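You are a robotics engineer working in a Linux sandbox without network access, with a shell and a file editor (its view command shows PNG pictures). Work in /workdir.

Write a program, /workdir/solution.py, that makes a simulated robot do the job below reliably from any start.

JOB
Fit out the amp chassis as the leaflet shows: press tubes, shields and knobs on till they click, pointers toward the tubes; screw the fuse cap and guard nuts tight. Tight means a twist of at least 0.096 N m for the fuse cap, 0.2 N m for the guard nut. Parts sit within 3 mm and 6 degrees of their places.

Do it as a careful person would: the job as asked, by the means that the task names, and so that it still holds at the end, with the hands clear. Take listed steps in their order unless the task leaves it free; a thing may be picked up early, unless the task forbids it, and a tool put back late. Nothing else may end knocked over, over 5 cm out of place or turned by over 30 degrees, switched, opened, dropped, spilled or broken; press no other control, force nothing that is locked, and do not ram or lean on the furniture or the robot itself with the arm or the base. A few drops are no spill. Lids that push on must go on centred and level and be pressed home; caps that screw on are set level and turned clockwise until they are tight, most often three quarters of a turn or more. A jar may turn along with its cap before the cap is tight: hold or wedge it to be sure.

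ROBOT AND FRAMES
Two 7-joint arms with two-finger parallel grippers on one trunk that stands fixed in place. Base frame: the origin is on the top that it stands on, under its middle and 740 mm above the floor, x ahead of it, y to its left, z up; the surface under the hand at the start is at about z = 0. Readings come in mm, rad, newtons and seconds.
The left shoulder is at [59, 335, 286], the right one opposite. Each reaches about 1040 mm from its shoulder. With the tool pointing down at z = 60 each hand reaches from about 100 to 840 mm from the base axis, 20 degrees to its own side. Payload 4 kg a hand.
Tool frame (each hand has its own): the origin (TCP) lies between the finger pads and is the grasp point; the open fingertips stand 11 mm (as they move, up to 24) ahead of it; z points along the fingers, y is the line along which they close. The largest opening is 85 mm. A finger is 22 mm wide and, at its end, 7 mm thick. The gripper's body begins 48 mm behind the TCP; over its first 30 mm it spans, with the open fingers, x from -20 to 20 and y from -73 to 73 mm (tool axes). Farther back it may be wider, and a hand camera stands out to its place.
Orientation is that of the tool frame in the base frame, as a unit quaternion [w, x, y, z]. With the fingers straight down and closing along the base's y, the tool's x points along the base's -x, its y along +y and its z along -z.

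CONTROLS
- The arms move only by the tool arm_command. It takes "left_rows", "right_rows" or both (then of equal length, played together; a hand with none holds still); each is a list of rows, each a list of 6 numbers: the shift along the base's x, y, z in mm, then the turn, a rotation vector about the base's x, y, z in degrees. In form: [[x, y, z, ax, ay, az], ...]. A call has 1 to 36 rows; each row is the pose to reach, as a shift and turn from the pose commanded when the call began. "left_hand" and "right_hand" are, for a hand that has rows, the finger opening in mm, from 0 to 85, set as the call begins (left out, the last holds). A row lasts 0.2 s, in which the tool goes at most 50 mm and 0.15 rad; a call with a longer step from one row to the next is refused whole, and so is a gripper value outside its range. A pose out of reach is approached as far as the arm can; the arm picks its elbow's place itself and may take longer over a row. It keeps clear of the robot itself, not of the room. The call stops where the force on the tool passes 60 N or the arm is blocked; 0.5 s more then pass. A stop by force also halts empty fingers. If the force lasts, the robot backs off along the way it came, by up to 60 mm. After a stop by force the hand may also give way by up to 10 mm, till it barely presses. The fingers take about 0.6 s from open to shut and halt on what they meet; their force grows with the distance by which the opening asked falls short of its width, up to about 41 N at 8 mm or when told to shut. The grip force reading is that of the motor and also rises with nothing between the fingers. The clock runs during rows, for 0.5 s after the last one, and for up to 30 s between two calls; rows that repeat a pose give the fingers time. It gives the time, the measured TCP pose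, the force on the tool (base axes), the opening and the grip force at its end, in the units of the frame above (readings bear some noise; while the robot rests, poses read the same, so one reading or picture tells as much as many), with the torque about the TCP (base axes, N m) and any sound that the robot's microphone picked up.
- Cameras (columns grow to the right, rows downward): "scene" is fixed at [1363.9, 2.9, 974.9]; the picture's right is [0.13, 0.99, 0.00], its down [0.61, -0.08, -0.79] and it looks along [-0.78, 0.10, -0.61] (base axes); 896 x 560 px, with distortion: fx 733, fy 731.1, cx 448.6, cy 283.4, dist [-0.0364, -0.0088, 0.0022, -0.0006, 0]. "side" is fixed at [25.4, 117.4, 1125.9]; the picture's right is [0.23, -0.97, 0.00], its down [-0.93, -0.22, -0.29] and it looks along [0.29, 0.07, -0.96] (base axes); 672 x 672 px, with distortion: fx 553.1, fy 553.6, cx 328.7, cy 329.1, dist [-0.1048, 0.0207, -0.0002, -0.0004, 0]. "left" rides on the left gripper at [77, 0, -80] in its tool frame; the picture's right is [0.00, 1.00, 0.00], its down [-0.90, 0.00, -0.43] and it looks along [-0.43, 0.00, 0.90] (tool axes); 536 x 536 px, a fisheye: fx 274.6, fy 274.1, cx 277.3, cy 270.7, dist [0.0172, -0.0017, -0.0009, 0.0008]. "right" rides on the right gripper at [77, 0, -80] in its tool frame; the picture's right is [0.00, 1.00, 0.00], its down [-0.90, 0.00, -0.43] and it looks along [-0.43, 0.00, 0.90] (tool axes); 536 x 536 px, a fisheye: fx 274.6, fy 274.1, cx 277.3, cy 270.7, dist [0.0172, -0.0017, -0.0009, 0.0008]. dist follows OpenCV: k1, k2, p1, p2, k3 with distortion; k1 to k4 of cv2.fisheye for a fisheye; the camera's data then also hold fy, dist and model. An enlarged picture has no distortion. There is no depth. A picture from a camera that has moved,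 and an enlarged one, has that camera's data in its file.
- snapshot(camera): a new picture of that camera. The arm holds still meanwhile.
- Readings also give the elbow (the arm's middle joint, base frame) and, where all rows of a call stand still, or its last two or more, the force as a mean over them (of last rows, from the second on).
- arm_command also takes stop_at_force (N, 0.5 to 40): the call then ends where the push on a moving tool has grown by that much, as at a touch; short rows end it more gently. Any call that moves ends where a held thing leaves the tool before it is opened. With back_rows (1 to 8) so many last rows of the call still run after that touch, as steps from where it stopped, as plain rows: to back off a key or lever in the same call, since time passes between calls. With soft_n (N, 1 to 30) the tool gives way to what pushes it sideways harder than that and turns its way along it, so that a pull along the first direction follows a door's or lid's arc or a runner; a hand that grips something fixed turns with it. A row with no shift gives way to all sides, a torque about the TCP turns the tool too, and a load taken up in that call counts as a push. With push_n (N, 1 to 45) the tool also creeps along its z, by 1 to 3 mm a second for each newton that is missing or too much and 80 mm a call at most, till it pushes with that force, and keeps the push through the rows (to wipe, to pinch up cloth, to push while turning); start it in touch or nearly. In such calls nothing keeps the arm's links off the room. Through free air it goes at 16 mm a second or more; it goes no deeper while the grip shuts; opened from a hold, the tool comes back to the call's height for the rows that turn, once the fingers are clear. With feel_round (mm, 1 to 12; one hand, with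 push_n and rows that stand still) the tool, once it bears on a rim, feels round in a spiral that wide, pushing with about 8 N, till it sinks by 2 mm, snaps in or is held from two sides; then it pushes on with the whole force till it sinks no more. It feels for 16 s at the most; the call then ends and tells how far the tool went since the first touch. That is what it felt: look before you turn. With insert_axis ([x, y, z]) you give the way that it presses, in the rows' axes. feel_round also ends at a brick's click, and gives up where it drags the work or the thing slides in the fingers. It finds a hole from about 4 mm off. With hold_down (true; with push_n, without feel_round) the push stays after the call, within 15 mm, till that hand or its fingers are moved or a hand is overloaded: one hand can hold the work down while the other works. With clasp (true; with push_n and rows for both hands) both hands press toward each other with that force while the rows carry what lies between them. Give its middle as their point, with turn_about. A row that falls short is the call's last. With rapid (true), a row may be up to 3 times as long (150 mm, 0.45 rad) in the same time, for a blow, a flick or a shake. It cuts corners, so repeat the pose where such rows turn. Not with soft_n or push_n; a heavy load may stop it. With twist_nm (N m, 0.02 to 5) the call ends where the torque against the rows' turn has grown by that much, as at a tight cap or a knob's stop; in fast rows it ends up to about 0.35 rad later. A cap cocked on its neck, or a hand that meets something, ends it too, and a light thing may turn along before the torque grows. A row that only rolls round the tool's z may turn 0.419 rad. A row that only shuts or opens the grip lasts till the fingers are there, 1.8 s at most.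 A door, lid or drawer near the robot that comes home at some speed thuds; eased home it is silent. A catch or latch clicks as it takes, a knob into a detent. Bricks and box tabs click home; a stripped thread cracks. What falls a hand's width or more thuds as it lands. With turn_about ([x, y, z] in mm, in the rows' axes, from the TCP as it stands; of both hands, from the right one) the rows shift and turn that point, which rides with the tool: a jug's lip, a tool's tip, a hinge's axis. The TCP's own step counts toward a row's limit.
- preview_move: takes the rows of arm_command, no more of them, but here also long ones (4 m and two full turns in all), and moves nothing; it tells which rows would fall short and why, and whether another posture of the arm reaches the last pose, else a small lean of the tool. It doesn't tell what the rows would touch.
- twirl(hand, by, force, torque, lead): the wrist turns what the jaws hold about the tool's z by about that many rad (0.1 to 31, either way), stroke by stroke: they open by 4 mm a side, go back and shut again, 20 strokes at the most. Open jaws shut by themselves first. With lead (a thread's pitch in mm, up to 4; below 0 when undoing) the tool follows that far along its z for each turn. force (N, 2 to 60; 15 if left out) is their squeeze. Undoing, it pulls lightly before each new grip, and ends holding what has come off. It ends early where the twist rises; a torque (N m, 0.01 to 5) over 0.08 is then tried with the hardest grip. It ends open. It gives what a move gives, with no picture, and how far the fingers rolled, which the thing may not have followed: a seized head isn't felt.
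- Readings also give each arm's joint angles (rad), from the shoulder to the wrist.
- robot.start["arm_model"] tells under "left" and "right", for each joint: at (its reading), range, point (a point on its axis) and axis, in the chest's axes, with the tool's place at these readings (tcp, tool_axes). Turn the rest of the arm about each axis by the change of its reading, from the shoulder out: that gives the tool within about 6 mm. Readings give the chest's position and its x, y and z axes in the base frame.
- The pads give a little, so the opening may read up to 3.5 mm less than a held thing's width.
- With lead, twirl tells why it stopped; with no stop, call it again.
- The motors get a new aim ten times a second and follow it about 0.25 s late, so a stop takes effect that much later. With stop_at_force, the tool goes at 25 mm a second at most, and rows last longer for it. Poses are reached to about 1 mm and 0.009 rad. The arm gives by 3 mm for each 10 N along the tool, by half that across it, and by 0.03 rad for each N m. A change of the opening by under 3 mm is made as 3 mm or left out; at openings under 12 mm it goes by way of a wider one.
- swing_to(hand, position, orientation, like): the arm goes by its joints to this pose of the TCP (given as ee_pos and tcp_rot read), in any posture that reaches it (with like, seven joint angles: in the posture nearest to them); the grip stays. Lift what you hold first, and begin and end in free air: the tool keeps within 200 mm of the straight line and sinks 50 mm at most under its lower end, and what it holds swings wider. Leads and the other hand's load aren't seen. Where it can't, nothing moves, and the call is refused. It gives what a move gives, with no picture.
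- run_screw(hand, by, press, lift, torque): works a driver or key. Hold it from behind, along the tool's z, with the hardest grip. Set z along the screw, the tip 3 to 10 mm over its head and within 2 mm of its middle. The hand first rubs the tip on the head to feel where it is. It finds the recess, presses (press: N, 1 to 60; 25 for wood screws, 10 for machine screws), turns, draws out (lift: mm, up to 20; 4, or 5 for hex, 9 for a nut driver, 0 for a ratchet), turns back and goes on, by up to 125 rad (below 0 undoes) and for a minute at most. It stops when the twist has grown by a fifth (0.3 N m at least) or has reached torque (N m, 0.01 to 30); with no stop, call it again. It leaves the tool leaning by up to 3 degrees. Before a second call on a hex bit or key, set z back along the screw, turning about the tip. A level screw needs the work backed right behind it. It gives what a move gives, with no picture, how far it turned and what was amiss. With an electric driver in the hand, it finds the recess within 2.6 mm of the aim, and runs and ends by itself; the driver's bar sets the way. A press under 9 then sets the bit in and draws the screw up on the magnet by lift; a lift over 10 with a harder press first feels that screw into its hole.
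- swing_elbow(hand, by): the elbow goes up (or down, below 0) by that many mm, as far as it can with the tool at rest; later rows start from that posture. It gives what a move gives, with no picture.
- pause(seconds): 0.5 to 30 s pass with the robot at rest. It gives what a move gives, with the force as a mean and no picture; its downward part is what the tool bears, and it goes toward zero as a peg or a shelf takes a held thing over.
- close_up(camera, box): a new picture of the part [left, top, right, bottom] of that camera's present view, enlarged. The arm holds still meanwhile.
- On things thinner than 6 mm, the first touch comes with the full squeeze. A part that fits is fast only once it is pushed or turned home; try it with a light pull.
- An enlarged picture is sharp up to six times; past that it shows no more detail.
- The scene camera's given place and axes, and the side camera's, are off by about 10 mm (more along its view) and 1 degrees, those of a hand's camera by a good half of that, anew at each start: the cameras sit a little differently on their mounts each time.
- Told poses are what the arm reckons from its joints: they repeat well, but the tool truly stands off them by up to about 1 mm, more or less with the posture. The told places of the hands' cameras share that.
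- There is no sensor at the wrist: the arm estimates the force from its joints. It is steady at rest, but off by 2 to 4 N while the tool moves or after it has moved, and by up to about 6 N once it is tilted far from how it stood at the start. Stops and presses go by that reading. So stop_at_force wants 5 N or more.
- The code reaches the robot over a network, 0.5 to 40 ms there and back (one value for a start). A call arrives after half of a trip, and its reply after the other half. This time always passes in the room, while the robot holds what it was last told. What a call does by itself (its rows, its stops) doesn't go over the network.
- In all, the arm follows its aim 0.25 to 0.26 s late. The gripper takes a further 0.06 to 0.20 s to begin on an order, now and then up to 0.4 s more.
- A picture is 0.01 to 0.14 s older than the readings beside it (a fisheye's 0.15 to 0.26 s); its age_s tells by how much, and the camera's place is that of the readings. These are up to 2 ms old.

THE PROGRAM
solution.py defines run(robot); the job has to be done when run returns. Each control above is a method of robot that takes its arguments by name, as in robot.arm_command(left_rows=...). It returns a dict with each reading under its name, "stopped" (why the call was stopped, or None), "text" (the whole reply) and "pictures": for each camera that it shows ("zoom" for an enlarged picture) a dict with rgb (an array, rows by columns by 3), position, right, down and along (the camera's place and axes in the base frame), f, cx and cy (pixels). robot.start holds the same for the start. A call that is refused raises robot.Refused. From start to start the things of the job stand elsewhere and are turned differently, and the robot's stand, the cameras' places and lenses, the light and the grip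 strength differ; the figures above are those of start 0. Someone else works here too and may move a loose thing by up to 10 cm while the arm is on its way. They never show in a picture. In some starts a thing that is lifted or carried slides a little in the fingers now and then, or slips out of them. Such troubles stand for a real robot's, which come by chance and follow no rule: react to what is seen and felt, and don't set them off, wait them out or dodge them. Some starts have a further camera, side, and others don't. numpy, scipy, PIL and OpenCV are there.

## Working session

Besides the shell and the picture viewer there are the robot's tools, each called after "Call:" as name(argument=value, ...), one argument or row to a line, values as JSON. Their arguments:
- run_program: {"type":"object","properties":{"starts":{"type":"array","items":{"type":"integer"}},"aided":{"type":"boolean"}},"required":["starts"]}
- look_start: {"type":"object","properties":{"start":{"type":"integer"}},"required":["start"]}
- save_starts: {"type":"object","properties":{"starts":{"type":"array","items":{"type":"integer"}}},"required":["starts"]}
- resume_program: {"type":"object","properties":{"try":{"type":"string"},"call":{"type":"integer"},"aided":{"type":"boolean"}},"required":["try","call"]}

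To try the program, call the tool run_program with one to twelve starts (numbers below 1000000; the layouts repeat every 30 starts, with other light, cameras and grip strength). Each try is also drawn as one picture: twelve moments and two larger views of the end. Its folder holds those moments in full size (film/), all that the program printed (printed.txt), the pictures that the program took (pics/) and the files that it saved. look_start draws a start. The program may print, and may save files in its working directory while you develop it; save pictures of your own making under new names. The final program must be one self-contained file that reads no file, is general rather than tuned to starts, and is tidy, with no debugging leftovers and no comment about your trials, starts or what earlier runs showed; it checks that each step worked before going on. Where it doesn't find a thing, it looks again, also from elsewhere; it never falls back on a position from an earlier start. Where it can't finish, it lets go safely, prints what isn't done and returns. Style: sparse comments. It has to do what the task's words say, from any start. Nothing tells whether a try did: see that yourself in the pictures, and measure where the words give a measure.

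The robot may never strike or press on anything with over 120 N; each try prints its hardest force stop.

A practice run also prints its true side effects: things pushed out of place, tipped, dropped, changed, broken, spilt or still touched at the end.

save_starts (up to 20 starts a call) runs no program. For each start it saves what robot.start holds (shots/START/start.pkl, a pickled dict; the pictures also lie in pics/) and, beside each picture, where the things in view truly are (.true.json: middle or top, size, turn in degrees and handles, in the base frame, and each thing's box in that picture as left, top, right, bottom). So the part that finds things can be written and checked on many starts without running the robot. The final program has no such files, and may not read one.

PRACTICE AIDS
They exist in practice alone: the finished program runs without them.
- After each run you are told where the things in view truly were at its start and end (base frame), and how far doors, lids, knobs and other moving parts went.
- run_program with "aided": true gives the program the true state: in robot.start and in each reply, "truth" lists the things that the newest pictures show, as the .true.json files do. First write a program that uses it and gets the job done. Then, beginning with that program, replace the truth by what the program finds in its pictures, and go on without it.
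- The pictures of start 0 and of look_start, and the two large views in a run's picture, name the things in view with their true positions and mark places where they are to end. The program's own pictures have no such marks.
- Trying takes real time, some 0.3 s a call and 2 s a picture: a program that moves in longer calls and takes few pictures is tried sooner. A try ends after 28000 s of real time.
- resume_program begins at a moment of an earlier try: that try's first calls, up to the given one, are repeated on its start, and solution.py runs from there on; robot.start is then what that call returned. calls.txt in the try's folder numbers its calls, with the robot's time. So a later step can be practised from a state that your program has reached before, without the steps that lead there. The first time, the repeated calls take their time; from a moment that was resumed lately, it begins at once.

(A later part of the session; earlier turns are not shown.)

```bash
cd /workdir/dev && cat pack.py scenes0.py s.py ev.py d.py val.py lab0.py mos.py; cat /tmp/a.py; cat ../train.log
```

```text
# packs pictures + outlines for training
exec(open('/workdir/dev/mos.py').read().split("if __name__=='__main__':\n    n=")[0])
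BALL=np.vstack([ring(np.cos(a),12,np.sin(a)) for a in np.radians([-60,-30,0,30,60])]+[UP,-UP]); LI={l:i for i,l in enumerate(LAYERS)}
PARTCH=[LI[l] for l in('power','rectifier','preamp','shield','nut','cap','fuse','knob','foot','core')]
WEIGHT={'power tube':1.2,'rectifier':2,'preamp tube':1.3,'shield':1,'guard nut':1.5,'fuse cap':2.5,'fuse':2,'knob':1.5,'guard':1}
def hull(v,W):
    W=W[(W-v.pose[:3,3])@v.pose[:3,2]>20]
    if len(W)<3: return None
    h=cv2.convexHull(v.project(W).astype('f4'))
    if h[:,0].max(0).min()<-20 or h[:,0].min(0).max()>556: return None
    h=cv2.approxPolyDP(h,.12,True)[:,0]
    return h if len(h)>2 else None
def item(v,things,knobs_known=True):
    hm=hand_mask(v); eye=v.pose[:3,3]; polys=[]; ign=[]; spots=[]
    block=[Thing(t['kind'],t['pose']) for t in things if t['kind'] in('chassis','leaflet') and t['pose'] is not None]+[Thing('trunk',np.eye(4))]+[Thing('c',frame((59,y,0)),[post(0,330,46)]) for y in(-335,335)]
    def seen(P,held=False):
        uv=v.project(P); ok=v.inside(uv,0)&((P-eye)@v.pose[:3,2]>20)
        if not held: ok&=pixels(hm,uv)>0
        R=P[:,None]+unit(eye-P)[:,None]*np.minimum(np.linspace(8,330,50)[:,None],norm(eye-P)[:,None,None])
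        for b in block: ok&=b.distance(R,1).min(1)>0
        return ok
    def spot(P,w):
        z=(P-eye)@v.pose[:3,2]; spots.append((*v.project(P),z/v.f,w))
    for t in things:
        k=t['kind']
        if 'span' in t and not t['span'][0]<=v.i<t['span'][1]: continue
        if t['pose'] is None:
            h=hull(v,t['c']+BALL*(t.get('r') or np.hypot(LEN[k]/2,RAD[k])+6))
            if h is not None: ign.append((PARTCH+([LI['guard'],LI['flange']] if k=='guard' else []),h))
            continue
        part=k in LEN and k!='guard'; vis=1; held=t.get('held',False)
        if part:
            mid=apply(t['pose'],(0,0,LEN[k]/2)); vis=seen(apply(t['pose'],lathe(*[(z,RAD[k]*.6) for z in np.linspace(.1,.9,4)*LEN[k]])[::6]),held).mean()*t.get('vis',1)
            if vis>.3: spot(mid,WEIGHT[k]*t.get('w',1))
            h=hull(v,mid+BALL*5)
            if h is not None and t.get('vis',1): (polys if vis>.12 else ign).append((LI['core'],h))
            if held:
                h=hull(v,apply(t['pose'],lathe((-8,RAD[k]+10),(LEN[k]+8,RAD[k]+10))))
                if h is not None: ign.append((-1,h))
        if not t.get('vis',1): continue
        for l,P in PIECES[k]:
            W=apply(t['pose'],P); h=hull(v,W)
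            if h is None: continue
            (polys if vis>.12 else ign).append((LI[l],h))
            if held and k=='guard': ign.append((-1,h))
            if not part:
                for p in W[np.random.choice(len(W),2)]:
                    if seen((p+UP*12)[None],held)[0]: spot(p,{'socket':.1,'guard':.7,'flange':.5,'block':.3}.get(l,.15)*t.get('w',1))
    if not knobs_known:
        CH=things[0]['pose']; c=CH[:3,3]; h=hull(v,plate(-260,300,-560,-200,15)+c)
        if h is not None: ign.append((-2,h))
    for _ in range(3): spots.append((*np.random.uniform((30,30),(500,400)),(eye[2]-20)/v.f,.25))
    rgb=v.rgb
    return dict(jpg=cv2.imencode('.jpg',rgb,[cv2.IMWRITE_JPEG_QUALITY,96,cv2.IMWRITE_JPEG_SAMPLING_FACTOR,cv2.IMWRITE_JPEG_SAMPLING_FACTOR_444])[1],hand=hm.sum(0).astype('i2'),polys=polys,ign=ign,spots=np.array(spots),path=v.path)
if __name__=='__main__':
    SC=pickle.load(open('/workdir/dev/scenes.pkl','rb')); out=[]
    VP=pickle.load(open('/workdir/dev/vposes.pkl','rb')) if os.path.exists('/workdir/dev/vposes.pkl') else {}
    for d in RUNS:
        for v in views(d):
            if d in VP: v.pose=VP[d][v.i]
            out.append(item(v,SC[d],len({tuple(t['c']) for t in SC[d] if t['kind']=='knob'})>=3))
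    pickle.dump(out,open('/workdir/data_a.pkl','wb')); print(len(out))
# scenes.pkl: per run a list of things: dict(kind, pose|None, c, span)
exec(open('/workdir/dev/lab0.py').read().split("if __name__")[0])
DB=pickle.load(open('/workdir/dev/db1.pkl','rb')); FX=pickle.load(open('/workdir/dev/fix.pkl','rb')); out={}
for d in RUNS:
    L=[dict(kind='chassis',pose=pickle.load(open(d+'/cal.pkl','rb'))['CH'])]
    for a,b in (('right tray','parts tray'),('left tray','tube tray'),('cable tray','cable tray'),('bin','bin'),('leaflet','leaflet')):
        L.append(dict(kind=b,pose=FX[d][a]@(LEAFLET if b=='leaflet' else np.eye(4))))
    for p in DB[d]:
        k=p['kind']; T=None
        if 'k' in p: T=axis_frame(p['c'],direction(p['az'],p['tilt']))
        elif p['tilt']<2.5: T=frame(p['c'],turn(UP,p['yaw']+90))
        if T is not None: T=T@frame((-3*(k=='knob'),0,-LEN[k]/2))
        L.append(dict(kind=k,pose=T,c=p['c'],tilt=p['tilt'],yaw=p['yaw'],span=p['span']))
    out[d]=L
pickle.dump(out,open('/workdir/dev/scenes.pkl','wb')); print(LAYERS,[(t['kind'],t['tilt']) for L in out.values() for t in L if t['pose'] is None])
# dev: runtime sight on stored pictures
exec(open('/workdir/dev/mos.py').read().split("if __name__=='__main__':\n    n=")[0])
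OldView=View; exec(open('/workdir/dev/p5_sight.py').read()); NetView=View; View=OldView
def use(net):
    global weights
    P=pickle.load(open(net,'rb')); W=[(P[2*i].reshape(k*k,-1,n),P[2*i+1]) for i,(_,k,n) in enumerate(NETWORK)]; weights=lambda:W
def netview(v,depth=None):
    if depth is None: a=v.pose[:3,:3]@vec(0,np.sin(AIM),np.cos(AIM)); depth=(v.pose[2,3]-(60 if v.s['tag']=='chassis' else 20))/max(-a[2],.5)
    n=NetView(v.rgb,v.f,v.c+.5,v.tool,inv(v.tool)@v.pose,depth,v.s['w']); n.v=v; n.i=v.i; return n
def draw(v,things,gamma=.7):
    im=(255*(v.rgb[...,::-1]/255)**gamma).astype('u1').copy()
    for t in things:
        for l,P in PIECES[t.kind]:
            W=apply(t.pose,P); W=W[(W-v.pose[:3,3])@v.pose[:3,2]>20]
            if len(W)>2: cv2.polylines(im,[(cv2.convexHull(v.project(W).astype('f4')).clip(-3000,3000)*16).astype('i4')],True,(0,255,255) if l=='foot' else (0,255,0) if t.kind in PARTS else (255,200,0),1,cv2.LINE_AA,4)
    return im
# offline check of the runtime sight: ev.py net what runs...
exec(open('/workdir/dev/s.py').read()); use(sys.argv[1]); what=sys.argv[2]; SC=pickle.load(open('/workdir/dev/scenes.pkl','rb'))
class A: pass
def errs(p,L,i=None):
    c=[t for t in L if t['kind']==p.kind and (i is None or t['span'][0]<=i<t['span'][1])]
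    mid=apply(p.pose,(3*(p.kind=='knob'),0,LEN[p.kind]/2)); t=min(c,key=lambda t:norm(t['c']-mid)); d=mid-t['c']
    a=angle(p.axis,t['pose'][:3,2]) if t['pose'] is not None else abs(angle(p.axis,UP)-t['tilt'])
    y=wrap(yaw_of(p.pose)-yaw_of(t['pose'])) if t['pose'] is not None and p.kind in('knob','guard') else 0
    return t,d,a,(y+90)%180-90 if p.kind=='guard' else y
R=[]; 
for n in (map(int,sys.argv[3:]) if sys.argv[3:] else range(30)):
    d=RUNS[n]; L=SC[d]; t0=time.time()
    if 'c' in what:
        V=views(d,False); C=pickle.load(open(d+'/cal.pkl','rb'))
        for h in HANDS:
            arm=A(); arm.mount=MOUNT; W=[netview(v) for v in V if v.s['hand']==h and v.s['tag']=='survey'][:3]
            ch=find_flat('chassis',W); fit(ch,W,FLAT,reaches=(25,18,12,8,5),arm=arm); e0=np.r_[(ch.pose-C[h]['chassis'])[:2,3],wrap(yaw_of(ch.pose)-yaw_of(C[h]['chassis'])),ch.sureness]
            W=[netview(v) for v in V if v.s['hand']==h and v.s['tag']=='chassis']
            for w in W: w.pose=w.tool@arm.mount
            fit(ch,W,vec(9,9,9,1e-5,1e-5,1),reaches=(22,16,12,8,5,4,3,3),arm=arm); M=C[h]['mount']; P=vec(0,0,80)
            e=np.r_[(ch.pose-C[h]['chassis'])[:3,3],wrap(yaw_of(ch.pose)-yaw_of(C[h]['chassis'])),(arm.mount-M)[:3,3],apply(arm.mount@inv(M),P)-P,ch.sureness]; R.append(e)
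            if abs(e0[:3]).max()>8 or abs(e[:4]).max()>1.5: print(n,h[0],e0,e)
    V=views(d) if what!='c' else []
    if 'f' in what or 's' in what: W=[netview(v) for v in V if v.s['tag']=='survey']
    if 'f' in what:
        o=[]
        for k in ('tube tray','parts tray','cable tray','bin','leaflet'):
            f=fit(find_flat(k,W),W,FLAT,reaches=(20,12,8,5,4)); T=[t['pose'] for t in L if t['kind']==k][0]; y=wrap(yaw_of(f.pose)-yaw_of(T))
            o+=[*(f.pose-T)[:2,3],(y+90)%180-90 if k in('cable tray','bin') else y]
        print(n,np.round(o,1),round(time.time()-t0,1))
    if 's' in what:
        seen=[]; o=[]
        for k in PARTS:
            for p in find_parts(k,W):
                t,dd,a,y=errs(p,L)
                if norm(dd)<12: seen.append(id(t)); R.append([norm(dd),a,p.sureness])
                if norm(dd)>=12 and k!='knob': o.append(f'FP {k} {p.middle.round()} {p.sureness:.2f}')
                elif k!='knob' and (norm(dd)>4 or a>15): o.append(f'BAD {k} {norm(dd):.1f} {a:.0f} {p.sureness:.2f}')
        print(n,o,'MISS',[(t['kind'],t['c'].tolist()) for t in L if t['kind'] in PARTS and id(t) not in seen],round(time.time()-t0,1))
    if 'p' in what:
        for tag,g in itertools.groupby([v for v in V if v.s['tag'] in NAME],lambda v:(v.s['tag'],v.s['hand'])):
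            g=list(g)
            for j in range(0,len(g)-2,3):
                W=[netview(v) for v in g[j:j+3]]; k=NAME[tag[0]]; aim=lambda c:sum(angle(c-w.eye,w.pose[:3,:3]@vec(0,np.sin(AIM),np.cos(AIM))) for w in W)
                t=min([t for t in L if t['kind']==k],key=lambda t:aim(t['c'])); F=[p for p in find_parts(k,W) if norm(p.middle-t['c'])<15]
                if not F: print(n,'MISS',k,t['c'],t['tilt']); continue
                _,dd,a,y=errs(F[0],[t]); R.append((list(PARTS).index(k),*dd,a,y,F[0].sureness))
                if norm(dd)>2.2 or a>8 or abs(y)>5 or F[0].sureness<.4: print(n,k,t['c'],t['tilt'],dd,round(a),round(y),round(F[0].sureness,2))
R=np.array(R)
if what=='c': print(R.mean(0),'\n',R.std(0))
if what=='s': print(np.percentile(R,[1,10,50,90,99],axis=0))
if what=='p':
    for i,k in enumerate(PARTS): r=R[R[:,0]==i][:,1:]; print(k,len(r),np.median(r,0),np.percentile(abs(r),90,axis=0))
import os; os.environ.setdefault('OPENBLAS_NUM_THREADS','1')
for _p in ('p1_core','old_p2_cam','p3_world'): exec(open(f'/workdir/dev/{_p}.py').read())
from scipy.optimize import least_squares
import pickle,sys,glob,time
sys.path.insert(0,'/workdir/dev')
from mont import mont
np.set_printoptions(precision=2,suppress=True,linewidth=170)
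RUNS=sorted([d for d in glob.glob('/workdir/runs/01[123]_*') if not d.endswith(('start94','start101'))],key=lambda d:int(d.split('start')[1])%30)
def mkview(d,i,s,mount=MOUNT,load=True):
    v=View.__new__(View); v.tool=s['tool']; v.pose=v.tool@mount; v.f=s['f']; v.c=s['c']; v.s=s; v.i=i; v.path=f'{d}/im/{i}.png'
    v.rgb=cv2.imread(v.path)[...,::-1].copy() if load else np.zeros((536,1,3),'u1')
    return v
def views(d,cal=True,load=True):
    S=pickle.load(open(d+'/shots.pkl','rb')); C=pickle.load(open(d+'/cal.pkl','rb')) if cal else None
    V=[mkview(d,i,s,C[s['hand']]['mount'] if cal else MOUNT,load) for i,s in enumerate(S)]
    if cal:
        for v in V: v.pose=C[v.s['hand']].get('world',np.eye(4))@v.pose
    return V
def nudge(T,x): return frame(T[:3,3]+x[:3],turn(np.asarray(x[3:6])/300)@T[:3,:3])
def ortho(v,T,xr,yr,s,grid=0,gamma=1.0,lab=2):
    a=np.arange(xr[0],xr[1],1/s); b=np.arange(yr[0],yr[1],1/s)
    P=T[:3,3]+a[None,:,None]*T[:3,0]+b[:,None,None]*T[:3,1]
    uv=v.project(P); im=pixels(v.rgb,uv)*v.inside(uv,0)[...,None]
    im=(255*(im/255.)**gamma).astype(np.uint8)[...,::-1].copy()
    return gridded(im,xr,yr,s,grid,lab)
def gridded(im,xr,yr,s,grid,lab=2):
    if grid:
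        ov=im.copy(); h,w=im.shape[:2]
        for g in range(int(np.ceil(xr[0]/grid))*grid,int(xr[1]),grid):
            x=int(round((g-xr[0])*s)); cv2.line(ov,(x,0),(x,h),(255,255,0) if g%(5*grid)==0 else (0,255,0),1)
            if g%(lab*grid)==0: cv2.putText(im,str(g),(x+1,h-3),0,.38,(255,255,255),1)
        for g in range(int(np.ceil(yr[0]/grid))*grid,int(yr[1]),grid):
            y=int(round((g-yr[0])*s)); cv2.line(ov,(0,y),(w,y),(255,255,0) if g%(5*grid)==0 else (0,255,0),1)
            if g%(lab*grid)==0: cv2.putText(im,str(g),(1,y-2),0,.38,(255,255,255),1)
        im=cv2.addWeighted(im,.8,ov,.2,0)
    return im
import sys; sys.path.insert(0,'/workdir/dev')
from train import *
D=[pickle.load(open(os.environ.get('DATA','/workdir/data_a.pkl'),'rb'))]; rng=np.random.default_rng(5); nets=[pickle.load(open(f,'rb')) for f in sys.argv[1:]]; acc=[0]*len(nets); act=[0]*len(nets)
for _ in range(60):
    x,t,w=batch(D,rng,8,False)
    for i,P in enumerate(nets): tp=[]; acc[i]=acc[i]+loss(forward(P,x,tp),t,w)[1]/60; act[i]=act[i]+np.array([[((y>0).mean((0,1,2))<.005).mean(),y.std()] for _,_,y in tp])/60
for f,a,b,P in zip(sys.argv[1:],acc,act,nets):
    print(f,round(a.sum(),1),' '.join(f'{v:.1f}' for v in a))
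    if os.environ.get('V'): print(' dead',*b[:,0].round(2),'\n std',*b[:,1].round(1),'\n w',*[round(float(p.std()),2) for p in P[::2]])
# first labels: truth centres + azimuth by template alignment
exec(open('/workdir/dev/d.py').read())
NAME={'power tube':'power tube','rectifier tube':'rectifier','preamp tube':'preamp tube','tube shield':'shield','guard nut':'guard nut','fuse cap':'fuse cap','fuse':'fuse','pointer knob':'knob','tube guard':'guard'}
LEN={'power tube':94,'rectifier':103,'preamp tube':59,'shield':62.5,'guard nut':13,'fuse cap':23,'fuse':32,'knob':21,'guard':115}
RAD={'power tube':16.5,'rectifier':19,'preamp tube':10.5,'shield':16,'guard nut':12.5,'fuse cap':12,'fuse':3,'knob':12,'guard':115}
def direction(az,t): az,t=np.radians([az,t]); return vec(np.sin(t)*np.cos(az),np.sin(t)*np.sin(az),np.cos(t))
def in_hand_area(v,uv):
    B=hand_balls(round(min(v.s['w'],85))); P=apply(v.tool,B[:,:3]); z=(P-v.pose[:3,3])@v.pose[:3,2]; k=z>25
    return (norm(v.project(P[k])-uv)<(B[k,3]+6)*v.f/z[k]+10).any()
def good(V,p,n=4,maxd=330):
    c=p['c']; out=[]
    for v in V[p['span'][0]:p['span'][1]]:
        r=c-v.pose[:3,3]; uv=v.project(c)
        if r@v.pose[:3,2]>50 and v.inside(uv,60) and not in_hand_area(v,uv) and not in_hand_area(v,uv+(0,30)): out.append((norm(r)/v.f*(1+(angle(r,-UP)/35)**2),v))
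    return [v for _,v in sorted(out,key=lambda o:o[0])[:n]]
def patch(v,c,a,L,R,s=1):
    r=c-v.pose[:3,3]; y=unit(np.cross(r,a)); return ortho(v,frame(c,np.column_stack([a,y,np.cross(a,y)])),(-L,L+.01),(-R,R+.01),s)
if __name__=='__main__':
  DB={}
  for d in RUNS:
    V=views(d,load=False); P=[]
    for v in V:
        for t in v.s['truth']:
            if t['name'] not in NAME: continue
            m=[p for p in P if p['kind']==NAME[t['name']] and norm(p['c']-t['centre'])<3]
            if m: m[0]['seen'].append(v.i)
            else: P.append(dict(kind=NAME[t['name']],c=vec(*t['centre']),tilt=t['tilt'],yaw=t['yaw'],seen=[v.i]))
    for p in P:
        p['span']=(p['seen'][0],p['seen'][-1]+1) if p['kind']=='shield' and d.endswith('t91') else (0,len(V)); del p['seen']
        p['az']=p['yaw']+90
    if len(P)!=15: print(d,[(p['kind'],p['c'],p['span']) for p in P])
    DB[d]=P
  for kind in ('power tube','rectifier','preamp tube','shield'):
    items=[]; L,R=LEN[kind]/2+2,RAD[kind]+1; azs=np.arange(0,360,2)
    for d in RUNS:
        V=views(d,load=False)
        for p in DB[d]:
            if p['kind']==kind and 55<p['tilt']<125:
                G=good(V,p,4); F=[]
                for v in G: v.rgb=cv2.GaussianBlur(cv2.imread(v.path)[...,::-1],(0,0),.6)
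                for az in azs:
                    fs=[]
                    for v in G:
                        g=np.log(patch(v,p['c'],direction(az,p['tilt']),L,R,1).astype('f4')+15); r=g[...,2]-g[...,1]; g=g.mean(2)
                        gx,gy=cv2.Sobel(g,-1,1,0)/8,cv2.Sobel(g,-1,0,1)/8; m=np.hypot(gx,gy)+.03
                        f=np.dstack([(gx*gx-gy*gy)/m/m,gx/m*.7,(r-r.mean())*3*(kind=='rectifier'),(g-g.mean())*.6*(kind=='power tube')]); fs.append(cv2.GaussianBlur(f,(0,0),.8))
                    f=np.mean(fs,0); F.append(f+f[::-1])
                p['k']=int(round(p['az']/2))%180; items.append((p,np.array(F,'f4')))
    flat=[i for i in items if abs(i[0]['tilt']-90)<4.5]
    D=np.array([(F[p['k']]-F[(p['k']+90)%180]).ravel() for p,F in flat]); u=np.linalg.svd(D,full_matrices=False)[0][:,0]
    M=np.mean([F[(p['k']+90*(s<0))%180] for (p,F),s in zip(flat,u)],0)
    for it in range(4):
        for p,F in items:
            sc=F.reshape(180,-1)@M.ravel()/np.sum(M*M); p['k']=sc.argmax(); p['sc']=sc[p['k']]; p['sc2']=sc[(p['k']+90)%180]
        M=np.mean([F[p['k']] for p,F in items],0)
    dzs=[]
    for p,F in items:
        dz=(p['k']*2-p['az']+90)%180-90; dzs.append(round(dz))
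        p['az']=p['k']*2-(dz if abs(dz)<3 and abs(p['tilt']-90)<2 else 0)
    print(kind,len(items),dzs)
  pickle.dump(DB,open('/workdir/dev/db0.pkl','wb'))
exec(open('/workdir/dev/lab0.py').read().split("if __name__")[0])
def hand_mask(v):
    B=hand_balls(round(min(v.s['w'],85))); P=apply(v.tool,B[:,:3]); z=(P-v.pose[:3,3])@v.pose[:3,2]; k=(z>25)&(B[:,0]<40); m=np.ones((536,536),'u1')
    for (x,y),r in zip(v.project(P[k]),(B[k,3]+5)*v.f/z[k]+6):
        if abs(x)<2000 and abs(y)<2000: cv2.circle(m,(int(x),int(y)),int(r),0,-1)
    return np.minimum.accumulate(m,0)
def mosaic(V,T,xr,yr,s=1,maxang=40):
    a=np.arange(xr[0],xr[1],1/s); b=np.arange(yr[0],yr[1],1/s); P=T[:3,3]+a[None,:,None]*T[:3,0]+b[:,None,None]*T[:3,1]
    acc=np.zeros(P.shape,'f4'); W=np.zeros(P.shape[:2],'f4')+1e-12
    for v in V:
        uv=v.project(P); r=P-v.pose[:3,3]; w=v.inside(uv,2)*(r@v.pose[:3,2]>30)*pixels(hand_mask(v),uv)*np.exp(-(angle(r,-T[:3,2])/14)**2*.5)*(v.f/norm(r))**3
        acc+=pixels(v.rgb,uv)*w[...,None]; W+=w
    return (255*(acc/W[...,None]/255)**.7).astype('u1')[...,::-1].copy()
if __name__=='__main__':
    n=int(sys.argv[1]); d=RUNS[n]; V=views(d); CH=pickle.load(open(d+'/cal.pkl','rb'))['CH']; print(CH[:2,3],yaw_of(CH))
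    T=frame((0,0,8),np.array([[0,1,0],[1,0,0],[0,0,1.]])); yr=(0,740); xr=(CH[1,3]-700,CH[1,3]+700)
    cv2.imwrite('/workdir/view/a.png',gridded(mosaic(V,T,xr,yr,1.3),xr,yr,1.3,20,5))
exec(open('/workdir/dev/s.py').read()); use('net1.pkl'); SC=pickle.load(open('/workdir/dev/scenes.pkl','rb')); ims=[]
for n,k,c in ((3,'guard nut',(463,-262,7)),(0,'guard nut',(471,-281,15)),(0,'knob',(232,-202,19)),(4,'knob',(232,-429,19)),(16,'preamp tube',(495,468,10)),(15,'shield',(95,448,16)),(13,'shield',(185,244,24)),(12,'fuse cap',(346,-105,12)),(10,'power tube',(402,147,51)),(19,'rectifier',(342,315,62))):
    d=RUNS[n]; t=min([t for t in SC[d] if t['kind']==k],key=lambda t:norm(t['c']-c)); V=views(d,load=False); G=good(V,t,3); row=[]
    for v in G:
        v.rgb=cv2.imread(v.path)[...,::-1].copy(); w=netview(v); uv=v.project(t['c']); s=v.f/w.depth(t['c']); h=(LEN[k]/2+18)*s; z=200/2/h
        M=np.array([[z,0,100-z*uv[0]],[0,z,100-z*uv[1]]]); im=cv2.warpAffine(draw(v,[]),M,(200,200),flags=cv2.INTER_CUBIC)
        g=np.dstack(np.meshgrid(np.arange(200),np.arange(200))); q=((g-M[:,2])/z+.5)*w.size/536-.5
        for l,col in((PIECES[k][0][0],(0,255,0)),('foot',(0,255,255))):
            ch=w.chance(l,q); cs,_=cv2.findContours((ch>.5).astype('u1'),cv2.RETR_LIST,cv2.CHAIN_APPROX_NONE); cv2.drawContours(im,cs,-1,col,1)
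        for l,P in PIECES[k]: cv2.polylines(im,[(cv2.convexHull((v.project(apply(t['pose'],P))*z+M[:,2]).astype('f4'))*16).astype('i4')],True,(255,0,255),1,cv2.LINE_AA,4)
        row.append(im)
    ims.append(np.hstack(row))
cv2.imwrite('view/a.png',np.vstack([np.hstack(ims[i:i+2]) for i in range(0,10,2)]))
499 80 319.5 35.5 46.1 26.8 26.7 14.2 6.8 6.3 3.6 7.6 11.6 14.8 14.7 11.0 40.8 18.7 8.1 9.9 16.3
999 162 264.5 26.5 37.4 22.1 23.5 16.4 4.8 3.0 1.9 5.2 10.4 14.9 14.2 8.9 33.0 16.8 4.7 6.1 14.6
1499 237 232.8 26.8 39.1 18.2 23.3 15.4 4.0 2.8 2.0 2.5 5.6 9.3 10.1 9.3 27.6 13.1 2.9 7.1 13.6
1999 358 217.7 20.5 35.9 15.7 22.9 11.8 4.0 3.4 2.1 2.5 8.2 11.7 8.1 9.5 27.4 12.7 4.1 4.0 13.5
2499 492 226.9 21.9 36.8 16.9 24.5 13.4 3.5 6.6 1.9 2.2 9.0 14.5 7.1 7.0 28.2 11.3 4.3 4.4 13.5
2999 578 220.3 21.5 35.9 11.7 19.3 13.1 4.2 3.7 1.9 4.7 8.9 14.4 7.9 7.8 30.9 10.2 2.8 8.8 12.7
3499 669 213.2 22.4 37.0 16.3 20.8 15.0 3.8 2.7 2.4 2.0 6.4 12.9 7.4 7.7 26.9 10.3 1.7 3.9 13.7
3999 761 185.6 18.4 34.0 13.4 16.7 12.1 3.7 2.6 1.5 4.3 6.4 8.9 7.6 6.5 21.2 8.2 5.1 2.9 12.1
4499 892 160.1 12.6 29.9 11.6 13.6 9.5 4.2 2.2 2.3 2.3 5.7 10.1 7.0 5.3 20.0 7.2 3.1 2.6 10.9
4999 994 171.1 15.0 31.1 10.7 17.2 8.7 2.8 2.0 1.0 1.9 7.8 13.3 5.6 5.3 23.1 9.1 2.9 2.4 11.2
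5499 1103 154.7 15.5 29.5 10.5 15.1 7.5 3.0 1.2 1.3 3.0 4.3 8.5 5.0 4.9 19.9 9.6 0.9 4.6 10.6
5999 1213 146.6 15.5 26.2 11.0 15.4 5.5 1.5 1.9 0.8 2.2 5.4 8.1 4.3 5.5 19.2 7.2 2.0 5.2 9.9
6499 1319 130.6 11.8 27.2 8.0 13.7 5.9 2.2 2.2 1.6 1.5 4.7 9.4 4.0 2.4 17.0 5.3 2.2 2.1 9.4
6999 1427 126.3 11.3 23.9 9.5 10.6 5.5 1.8 1.5 1.0 2.0 5.5 7.7 4.3 3.8 16.5 7.1 1.7 4.2 8.4
7499 1532 119.3 11.6 24.1 6.0 13.3 5.9 1.8 1.2 1.1 1.6 4.7 6.8 3.5 4.1 15.8 5.3 1.2 2.6 8.6
7999 1635 108.9 8.9 21.8 6.8 10.7 5.6 1.7 1.3 1.0 2.4 3.9 6.9 4.8 3.9 13.4 4.6 1.6 2.2 7.3
```

```bash
cd /workdir/dev && cat p4_arm.py p6_plan.py
```

```text
# ---------------------------------------------------------------- arms

class Arm:
    """One arm with its gripper and camera: readings, moves, and ways that keep clear of the things."""

    def __init__(self, cell, name):
        self.cell, self.name = cell, name
        self.side = 1 if name == "left" else -1
        self.kin = Kinematics(cell.now["arm_model"][name], vec(*cell.now["chest position"]))
        self.lens = {k: cell.now["pictures"][name][k] for k in ("f", "cx", "cy")}
        self.mount, self.offsets, self.shift = MOUNT, [], np.zeros(3)
        self.held = self.in_hand = self.gripped = None
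        x, y, z = self.kin.shoulder
        self.column = Thing("column", frame((x, y, 0)), [post(0, z - 100, 50), post(z - 100, z + 45, 62)])

    def read(self, key):
        return np.array(self.cell.now[self.name + "_" + key], float)

    @property
    def told(self):
        w, *xyz = self.read("tcp_rot")
        return frame(self.read("ee_pos"), Rotation.from_quat([*xyz, w]).as_matrix())

    @property
    def bias(self):
        return self.shift + (np.mean(self.offsets, 0) if self.offsets else 0)

    @property
    def pose(self):
        return shifted(self.told, self.bias)

    @property
    def q(self):
        return self.read("joint angles")

    @property
    def width(self):
        return float(self.read("width"))

    @property
    def load(self):
        return self.pose @ self.in_hand

    def balls(self):
        rows = hand_balls(round(min(self.width, 85)))
        if self.held:
            P = apply(self.in_hand, self.held.skin())
            rows = np.vstack([rows, np.column_stack([P, np.zeros(len(P))])])
        return rows[:, :3], rows[:, 3]

    def as_things(self):
        P = self.kin.forward(self.q)[0]
        links = [Thing("link", axis_frame(a, b - a), [post(-50, norm(b - a) + 50, 58)])
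                 for a, b in ((self.kin.shoulder, P[3]), (P[3], P[5]))]
        hand = [box(-53, 98, -46, 46, -170, -76), box(-20, 20, -75, 75, -110, 25), post(-360, -100, 52)]
        return [*links, Thing("hand", self.pose, hand)]

    def obstacles(self, skip=()):
        other = [t for arm in self.cell.arms if arm is not self for t in arm.as_things()]
        return [t for t in self.cell.things if t not in skip] + other

    def link_gap(self, Q, things):
        P = self.kin.forward(Q)[0]
        s = np.linspace(0, 1, 8)[:, None]
        wrist = P[..., 5:6, :] + (P[..., 7:, :] - P[..., 5:6, :]) * s[1:3]
        links = [P[..., 3:4, :] + (P[..., k:k + 1, :] - P[..., 3:4, :]) * part for k, part in ((1, s[:5]), (5, s))]
        things = [t for t in things if t is not self.column]
        return clearance(np.concatenate([*links, wrist], -2), vec(*[58] * 13, 48, 48), things, 40)

    def gap(self, Q, things):
        """The least gap between the arm with its load and the things, for each posture."""
        (P, _, R), (B, radii) = self.kin.forward(Q), self.balls()
        return np.minimum(clearance(B @ R.swapaxes(-1, -2) + P[..., 7:, :], radii, things), self.link_gap(Q, things))

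    def posture(self, poses, things, near=None):
        """The best posture at the first pose from which the tool can go on through the others, and its cost."""
        Q, swing = self.kin.postures(poses[0])
        slack, ok, follow = self.kin.slack(Q), np.ones(len(Q), bool), Q
        for T in poses[1:]:
            follow, reached = self.kin.track(follow, T)
            slack, ok = np.minimum(slack, self.kin.slack(follow)), ok & reached
        ok &= slack > 0.1
        if ok.any():
            ok[ok] = np.minimum(self.link_gap(Q[ok], things), self.link_gap(follow[ok], things)) > 12
        if not ok.any():
            return None, np.inf
        away = np.abs(Q - (self.q if near is None else near))
        cost = 0.6 * swing + 0.25 * away.max(1) + 0.08 * away.sum(1) + 3 * np.maximum(0, 0.4 - slack) + 2 * (Q[:, 1] < -0.5)
        best = np.where(ok, cost, np.inf).argmin()
        return self.kin.track(Q[best], poses[0])[0], cost[best]

    def route(self, goal):
        """Postures, joined by straight lines in the joints, that lead to the goal, or None."""
        things, start = self.obstacles(), self.q
        ends = self.gap(np.array([start, goal]), things)

        def free(a, b):
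            Q = np.linspace(a, b, int(np.abs(b - a).sum() / 0.05) + 2)
            room = np.minimum(ends[0] + 30 * np.abs(Q - start).sum(1), ends[1] + 30 * np.abs(Q - goal).sum(1))
            need = np.minimum(room - 2, 22)
            return all((self.gap(Q[k::4], things) > need[k::4]).all() for k in range(min(4, len(Q))))

        def raised(q, by):
            P, _, R = self.kin.forward(q)
            for s in (0.33, 0.67, 1):
                q = self.kin.track(q, frame(P[7] + UP * by * s, R))[0]
            return np.clip(q, self.kin.low + 0.05, self.kin.high - 0.05)

        if free(start, goal):
            return [goal]
        for lift in (60, 130, 220):
            a, b = raised(start, lift), raised(goal, lift)
            for way in ([start, a, goal], [start, b, goal], [start, a, b, goal]):
                if all(free(*pair) for pair in zip(way, way[1:])):
                    return way[1:]
        firsts = [w for w in ([raised(start, 100)], []) if not w or free(start, w[0])][0]
        lasts = [w for w in ([raised(goal, 100)], []) if not w or free(w[0], goal)][0]
        a, b = (firsts or [start])[0], (lasts or [goal])[0]
        rng = np.random.default_rng(0)
        vias = np.clip((a + b) / 2 + rng.normal(size=(300, 7)) * np.linspace(0.2, 1.0, 300)[:, None],
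                       self.kin.low + 0.1, self.kin.high - 0.1)
        vias = vias[(self.gap(vias, things) > 24) & (self.kin.forward(vias)[0][:, 7, 0] > 100)]
        for via in vias[:60]:
            if free(a, via) and free(via, b):
                return [*firsts, via, *lasts, goal]
        return None

    def travel(self, goal):
        if goal is None:
            raise Trouble(f"the {self.name} arm does not reach there")
        for _ in range(3):
            if way := self.route(goal):
                return self.follow(way)
            self.line(lifted(self.pose, 50), stop_at_force=10)
        raise Trouble(f"the {self.name} arm finds no free way")

    def follow(self, way):
        for q in way:
            self.swing(q)

    def swing(self, goal):
        start = self.q
        if np.abs(goal - start).max() < 0.01:
            return
        P, _, R = self.kin.forward(np.linspace(start, goal, 13))
        path = P[:, 7]
        if norm(path - np.linspace(path[0], path[-1], 13)).max() > 160 or path[:, 2].min() < path[::12, 2].min() - 35:
            self.swing((start + goal) / 2)
            return self.swing(goal)
        *xyz, w = Rotation.from_matrix(R[-1]).as_quat()
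        self.cell.call("swing_to", hand=self.name, position=(path[-1] - self.bias).tolist(), orientation=[w, *xyz], like=goal.tolist())
        if self.held and self.width < self.gripped - 3:
            raise Trouble(f"the {self.held.kind} slipped out of the fingers")
        if norm(self.kin.forward(self.q)[0][3] - P[-1, 3]) > 90 or norm(self.pose[:3, 3] - path[-1]) > 12:
            raise Trouble(f"the {self.name} arm stopped on its way")

    def command(self, rows, width=None, **options):
        if width is not None:
            options[self.name + "_hand"] = float(np.clip(width, 0, 85))
        return self.cell.call("arm_command", **{self.name + "_rows": np.array(rows, float).tolist()}, **options)

    def line(self, T, step=40, width=None, **options):
        """Move the tool straight to a pose; with a width, the fingers go there first."""
        now = self.pose
        move = np.r_[T[:3, 3] - now[:3, 3], np.degrees(rotvec(T[:3, :3] @ now[:3, :3].T))]
        n, wait = min(int(max(norm(move[:3]) / step, norm(move[3:]) / 8)) + 1, 33), 0 if width is None else 3
        return self.command([move * max(i / n, 0) for i in range(1 - wait, n + 1)], width, **options)

    def settle(self, T):
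        self.line(T)
        if norm(self.pose[:3, 3] - T[:3, 3]) > 0.25:
            self.line(T)

    def grip(self, width):
        if abs(width - self.width) > 2:
            self.command([[0] * 6], width)

    def sink(self, height):
        """Lower the held part till it touches something or its foot is at the height; how far above that it stays."""
        for _ in range(2):
            if self.load[2, 3] - height > 0.6:
                self.line(lifted(self.pose, height - self.load[2, 3]), step=2, stop_at_force=6)
        return self.load[2, 3] - height

    def press(self, most):
        """Push straight down, harder and harder, till a click is heard; then ease off."""
        z, start = self.pose[:3, 2], self.read("force")[2]
        give = np.r_[-0.15 * (UP + z * z[2]), 0, 0, 0]
        for _ in range(int(most / 4) + 3):
            if self.cell.clicked or self.read("force")[2] - start > most:
                break
            self.command([2 * give, 4 * give])
        self.command([-give * max(self.read("force")[2] - start, 0)])

    def picture(self, target, half=135):
        """An enlarged picture round a point, half a box wide in the camera's pixels."""
        X = apply(inv(self.pose @ self.mount), target)
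        middle = vec(self.lens["cx"], self.lens["cy"]) + self.lens["f"] * np.arctan2(norm(X[:2]), X[2]) * unit(X[:2])
        u, v = np.clip(middle, half + 50, 486 - half).astype(int).tolist()
        shot = self.cell.call("close_up", camera=self.name, box=[u - half, v - half, u + half, v + half])["pictures"]["zoom"]
        axes = Rotation.from_matrix(np.column_stack([shot["right"], shot["down"], shot["along"]])).as_matrix()
        tool = frame(shot["position"], axes) @ inv(MOUNT)
        self.offsets = self.offsets[-30:] + [tool[:3, 3] - self.told[:3, 3]]
        return View(shot["rgb"], shot["f"], vec(shot["cx"], shot["cy"]), shifted(tool, self.shift), self.mount, X[2], self.width)

    def look(self, targets, distance, earlier=(), half=135):
        """Pictures of the points, each from a side unlike the ones before."""
        self.cell.make_way(self)
        views, things, (B, radii) = [], self.obstacles(), self.balls()
        choices = np.array(list(itertools.product(range(0, 360, 24), (-14, 2, 18), (0, 50, 120))), float)
        R = spin(2, np.radians(choices[:, 0])) @ spin(1, np.radians(choices[:, 1])) @ DOWN
        sight = R @ MOUNT[:3, :3] @ vec(0, np.sin(AIM), np.cos(AIM))
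        for target in np.array(targets, float):
            eyes = target - sight * (distance + choices[:, 2:])
            places = eyes - R @ MOUNT[:3, 3]
            others = [t for t in things if t.distance(target[None]) > 4]
            hidden = clearance(target - sight[:, None] * np.arange(20, 200, 12)[:, None], 0, others) < 5
            cost = choices[:, 2] / 70 + 4 * hidden + angle(R[:, :, 0], self.pose[:3, 0]) / 200
            for view in [*earlier, *views]:
                cost += 3 * np.exp(-(angle(eyes - target, view.eye - target) / 24) ** 2)
                cost += 0.4 * np.exp(-(angle(R[:, :, 0], view.tool[:3, 0]) / 40) ** 2)
            options = []
            for k in np.argsort(cost):
                if clearance((B @ R[k].T + places[k])[None], radii, things)[0] > 22:
                    q, effort = self.posture([frame(places[k], R[k])], things)
                    options += [(cost[k] + effort, q)] * (q is not None)
                if len(options) == 8:
                    break
            for _, q in sorted(options, key=lambda option: option[0])[:3]:
                if way := self.route(q):
                    self.follow(way)
                    views.append(self.picture(target, half))
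                    break
        return views


# ---------------------------------------------------------------- plans

# In the leaflet's order: places on the chassis, then heights of the part's foot: when it is home, where it rests before
# it is pressed or screwed, where it may catch on a ledge, and from where it is lowered; last, the tool's greatest slant.
Seat = collections.namedtuple("Seat", "places home rest ledge over slant")
SEATS = {"power tube": Seat(OCTALS[1::-1], 55.5, 56.5, 66, 84, 62), "rectifier": Seat(OCTALS[2:], 55.5, 56.5, 66, 84, 62),
         "guard": Seat(OCTALS[1:2], 54.5, 54.5, 68, 175, 0), "guard nut": Seat(STUDS, 56.5, 62.5, 74, 90, 0),
         "preamp tube": Seat(COLLARS, 55.5, 56.5, 66, 88, 62), "shield": Seat(COLLARS, 55, 56, 70, 130, 62),
         "fuse": Seat([HOLDER], 57, 57, 72, 90, 62), "fuse cap": Seat([HOLDER], 68.5, 71.5, 76, 100, 0),
         "knob": Seat(SHAFTS, 58.5, 59.5, 69, 86, 0)}
TWIST = {"guard nut": 0.3, "fuse cap": 0.15}
STANDING = ("shield", "guard nut", "fuse cap", "knob", "guard")

# Where the pads may close: lowest and highest point along the axis, width, cost, and turns about the axis.
BANDS = {"power tube": [(39, 80, 29.5, 0, [0]), (14, 36, 32.6, 1, [0])],
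         "rectifier": [(52, 78, 37.6, 0, [0]), (14, 37, 32.6, 1, [0])],
         "preamp tube": [(9, 47, 21, 0, [0])], "shield": [(16, 60, 31.5, 0, [0])], "guard nut": [(4, 13, 25, 0, [0])],
         "fuse cap": [(4, 23, 24.4, 0, [0])], "fuse": [(18, 32, 6, 0, [0])], "guard": [(99, 115, 46, 0, [90])],
         "knob": [(11, 21, 11.2, 0, [0, 180]), (0, 9, 23, 2, [0, 25, -25, 180, 155, 205]), (9, 21, 32, 2, [90, 270])]}

# A hold is a part's pose in the tool frame; a goal has the part's poses that will do, and how far it is lowered to them.
Hold = collections.namedtuple("Hold", "pose width slant cost")
Grasp = collections.namedtuple("Grasp", "cost hold tool opening")
Goal = collections.namedtuple("Goal", "poses rise slant screwed", defaults=(30, 180, False))
Plan = collections.namedtuple("Plan", "cost arm part grasp goal")


def backed(T, by):
    return T @ frame((0, 0, -by))


def lifted(T, by):
    return frame((0, 0, by)) @ T


def rolled(T, degrees):
    return T @ flat_frame(0, 0, degrees)


def tilt(T):
    return angle(T[..., :3, 2], -UP)


def spins(step):
    return np.array([flat_frame(0, 0, yaw) for yaw in range(0, 360, step)])


def symmetries(kind):
    return spins({"knob": 360, "guard": 180, "guard nut": 6}.get(kind, 15))


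def hand_gap(poses, width, things):
    """The least gap between the gripper and the things, for each tool pose."""
    balls = hand_balls(round(min(width, 85)))
    return clearance(balls[:, :3] @ poses[..., :3, :3].swapaxes(-1, -2) + poses[..., None, :3, 3], balls[:, 3], things, 8)


@functools.cache
def holds(kind):
    """Ways to hold a part: by its sides, with the tool at a slant to its axis, or by its ends."""
    out, part = [], Thing(kind, np.eye(4))
    slants = [0] + [s * k for k in (15, 30, 38, 45, 52, 60, 75, 90, 110, 135, 165) for s in (-1, 1)] * (kind != "guard")
    for low, high, width, extra, turns in BANDS[kind]:
        heights, end = np.linspace(low, high, 30), tip(width)
        levels = np.linspace(low + 4, high - 4, int((high - low) / 14) + 2 - (high - low < 11))
        for slant, depth, level, yaw in itertools.product(slants, (3.5, 7, 13), levels, turns):
            R = turn((0, 1, 0), slant) @ DOWN @ turn(UP, yaw)
            T = frame(vec(0, 0, end - depth) - R @ (3 * (kind == "knob" and yaw % 180 == 90), 0, level), R)
            x, _, z = apply(T, heights[:, None] * UP).T
            touch = heights[(np.abs(x) < 10) & (z < end - 1.5) & (z > end - 36)]
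            if len(touch) and np.ptp(touch) > min(11, 0.55 * (high - low)):
                short = 1 - min(1, np.ptp(touch) / min(24, high - low))
                out.append(Hold(T, width, abs(slant), extra + 2 * short + abs(touch.mean() - part.high[2] * 0.6) / 40))
    if part.high[2] < 70:
        for depth, aside, yaw in itertools.product((4, 8, 14), (0, -3, 3, -6, 6), range(0, 360, 45 if kind == "knob" else 360)):
            R = turn((1, 0, 0), 90) @ turn(UP, yaw)
            T = frame(vec(aside, 0, tip(part.high[2]) - depth) - R @ part.middle, R)
            out.append(Hold(T, part.high[2], 180, 2.5 + abs(aside) / 6 + 3 / depth))
    return [hold for hold in out if hand_gap(inv(hold.pose)[None], hold.width + 1, [part])[0] > -1.2]


def grasps(part, things):
    """Tool poses that hold the part and keep clear of the things, the best first."""
    pose = part.pose if part.kind in ("knob", "guard") else axis_frame(part.pose[:3, 3], part.axis)
    turned, out = pose @ symmetries(part.kind), []
    for width, group in itertools.groupby(holds(part.kind), lambda hold: hold.width):
        group = list(group)
        T = turned @ np.array([inv(hold.pose) for hold in group])[:, None]
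        which, _ = keep = np.nonzero((tilt(T) < 57) & (np.abs(T[..., 2, 1]) < 0.55) & (backed(T, -tip(width))[..., 2, 3] > 1))
        T = T[keep]
        shut = hand_gap(T, width, things)
        which, T, shut = which[shut > 1], T[shut > 1], shut[shut > 1]
        for margin, extra in ((14, 0), (6, 0.8)):
            gap = np.minimum(shut, hand_gap(T, width + margin, things))
            cost = extra + 0.5 * np.maximum(0, 4 - gap) + 2 * np.abs(T[:, 2, 1]) + tilt(T) / 80
            out += [Grasp(c + group[k].cost, group[k], t, width + margin) for c, k, t, g in zip(cost, which, T, gap) if g > 1]
            which, T, shut = which[gap < 3], T[gap < 3], shut[gap < 3]
    return sorted(out, key=lambda grasp: grasp.cost)


def picking(arm, grasp, things):
    """The posture from which the arm makes the grasp, and its cost."""
    T = grasp.tool
    inward, upward = [np.array([move(T, by) for by in (6, 15, 30, 45, 60)]) for move in (backed, lifted)]
    if min(hand_gap(inward, grasp.opening, things).min(), hand_gap(upward, grasp.hold.width, things).min()) < 0.8:
        return None, np.inf
    return arm.posture([backed(T, 60), T, lifted(T, 70)], things)


def placing(arm, hold, goal, things):
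    """The cost, tool pose and first posture with which the arm best lowers a held part to the goal and lets go."""
    T = goal.poses @ inv(hold.pose)
    T = T[tilt(T) < 68]
    room = np.full(len(T), 8.0)
    moves = [(lifted, goal.rise * k / 4) for k in range(5)] + [(backed, 25), (backed, 60)] + [(rolled, 20), (rolled, -20)] * goal.screwed
    for move, by in moves:
        room = np.minimum(room, hand_gap(move(T, by), hold.width + 8, things))
        T, room = T[room > 1.5], room[room > 1.5]
    cost, options = 0.3 * (8 - room) + tilt(T) / 80, []
    for k in np.random.default_rng(0).permutation(np.argsort(cost)[:24]):
        after = [rolled(T[k], by) for by in (30, 0, -30)] if goal.screwed else [backed(T[k], 60)]
        q, effort = arm.posture([lifted(T[k], goal.rise), T[k], *after], things)
        options.append((cost[k] + effort, T[k], q))
    return min(options, key=lambda option: option[0], default=(np.inf, None, None))


def best_plan(arms, part, options, goal, things, enough=12):
    """The arm and the grasp that best take the part to the goal, or None."""
    plans, ends, tries = [], {}, collections.Counter()
    for grasp, arm in itertools.product(options, arms):
        hold, key = grasp.hold, (arm, id(grasp.hold))
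        if hold.slant > goal.slant or tries[key] > 24 or ends.get(key) == np.inf or tilt(goal.poses @ inv(hold.pose)).min() > 68:
            continue
        tries[key] += 1
        cost = picking(arm, grasp, things)[1]
        if cost < np.inf and key not in ends:
            ends[key] = placing(arm, hold, goal, things)[0]
        if cost + ends.get(key, 0) < np.inf:
            plans.append(Plan(grasp.cost + 0.6 * (cost + ends[key]), arm, part, grasp, goal))
        if len(plans) == enough or tries.total() > (120 if plans else 800):
            break
    return min(plans, key=lambda plan: plan.cost, default=None)


def free_spots(near, radius, chassis, things):
    """Flat and open places on the table or the felt, the best first."""
    x, y = chassis.pose[:2, 3]
    P = np.array(list(itertools.product(np.arange(150, x + 260, 20), np.arange(y - 480, y + 481, 20), (0, 8))))
    probe = np.vstack([ring(radius * s, 12) for s in (0.3, 0.65, 1)])
    for height, wanted in ((3, 1), (-1.5, -1)):
        gap = np.min([t.distance(P[:, None] + probe + height * UP) for t in things], 0)
        P = P[(wanted * gap > 1).all(1)]
    room = np.min([t.distance(P + 110 * UP, 120) for t in things], 0)
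    cost = norm(P - near) / 150 - room / 20 + np.maximum(0, norm(P - (59, 0, 0) - (0, 335, 0) * np.sign(P)) - 480) / 60
    spots = []
    for p in P[np.argsort(cost)]:
        spots += [p] * all(norm(p - other) > 100 for other in spots)
    return spots[:5]


def rests(part, chassis, things):
    """Goals for putting a part down: standing if it can stand, else lying, best with its top toward a shoulder."""
    length, radius = part.high[2], part.high[1]
    spots = free_spots(part.middle, max(length / 2, radius) + 22, chassis, things)
    if part.kind in STANDING:
        yield from (Goal(frame(p) @ spins(15)) for p in spots)
    for aside, (x, y, z) in itertools.product((0, 50, -50, 100, -100), spots * (part.kind != "guard")):
        heading = np.degrees(np.arctan2(335 * np.sign(y) - y, 59 - x)) + aside
        yield Goal(flat_frame(x, y, heading, z) @ frame((-length / 2, 0, radius), turn((0, 1, 0), 90)) @ spins(15))


def best_push(arms, part, things):
    """An arm, its first posture, and tool poses between which its shut fingers slide the part to where it can be grasped."""
    skin = apply(part.pose, part.skin())
    wall = min((t for t in things if t.kind != "table"), key=lambda t: t.distance(skin).min())
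    ways = [s * unit(w * (1, 1, 0)) for w in (*wall.pose[:3, :2].T, part.axis) if abs(w[2]) < 0.7 for s in (1, -1)]
    snug = min(clearance(skin[None], 0, things)[0], 0) - 1.5
    for length, way in itertools.product((20, 45, 75, 105, 140), ways):
        steps = np.linspace(0, length, length // 8 + 1)[:, None] * way
        if clearance(skin + steps[:, None], 0, things).min() < snug:
            continue
        rear = skin[skin @ way < (skin @ way).min() + 4].mean(0)
        rear += way * ((skin - rear) @ way).min()
        options = []
        for lean, aside, facing in itertools.product((0, 12, -12, 24, -24), (0, 4, -4, 8, -8), (1, -1)):
            point = vec(*rear[:2], max(rear[2] - 6, 3) + abs(lean) / 5) - 18 * way + aside * np.cross(UP, way)
            start = backed(tool_frame(point, turn(way, lean) @ -UP, facing * way), tip(0))
            along = np.array([shifted(start, step * (1 + 5 / length)) for step in steps])
            inward = np.array([backed(start, by) for by in (0, 10, 25, 45)])
            room = min(hand_gap(along, 0, things).min(), hand_gap(inward, 0, [part, *things]).min())
            options += [(abs(aside) / 4 + abs(lean) / 24 - min(room, 4), start, along[-1])] * int(room > 1)
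        if options and len(grasps(Thing(part.kind, shifted(part.pose, steps[-1])), things)) > 12:
            for (_, start, end), arm in itertools.product(sorted(options, key=lambda option: option[0]), arms):
                q = arm.posture([backed(start, 60), start, end, backed(end, 60)], things)[0]
                if q is not None:
                    return arm, q, start, end
    return None
```

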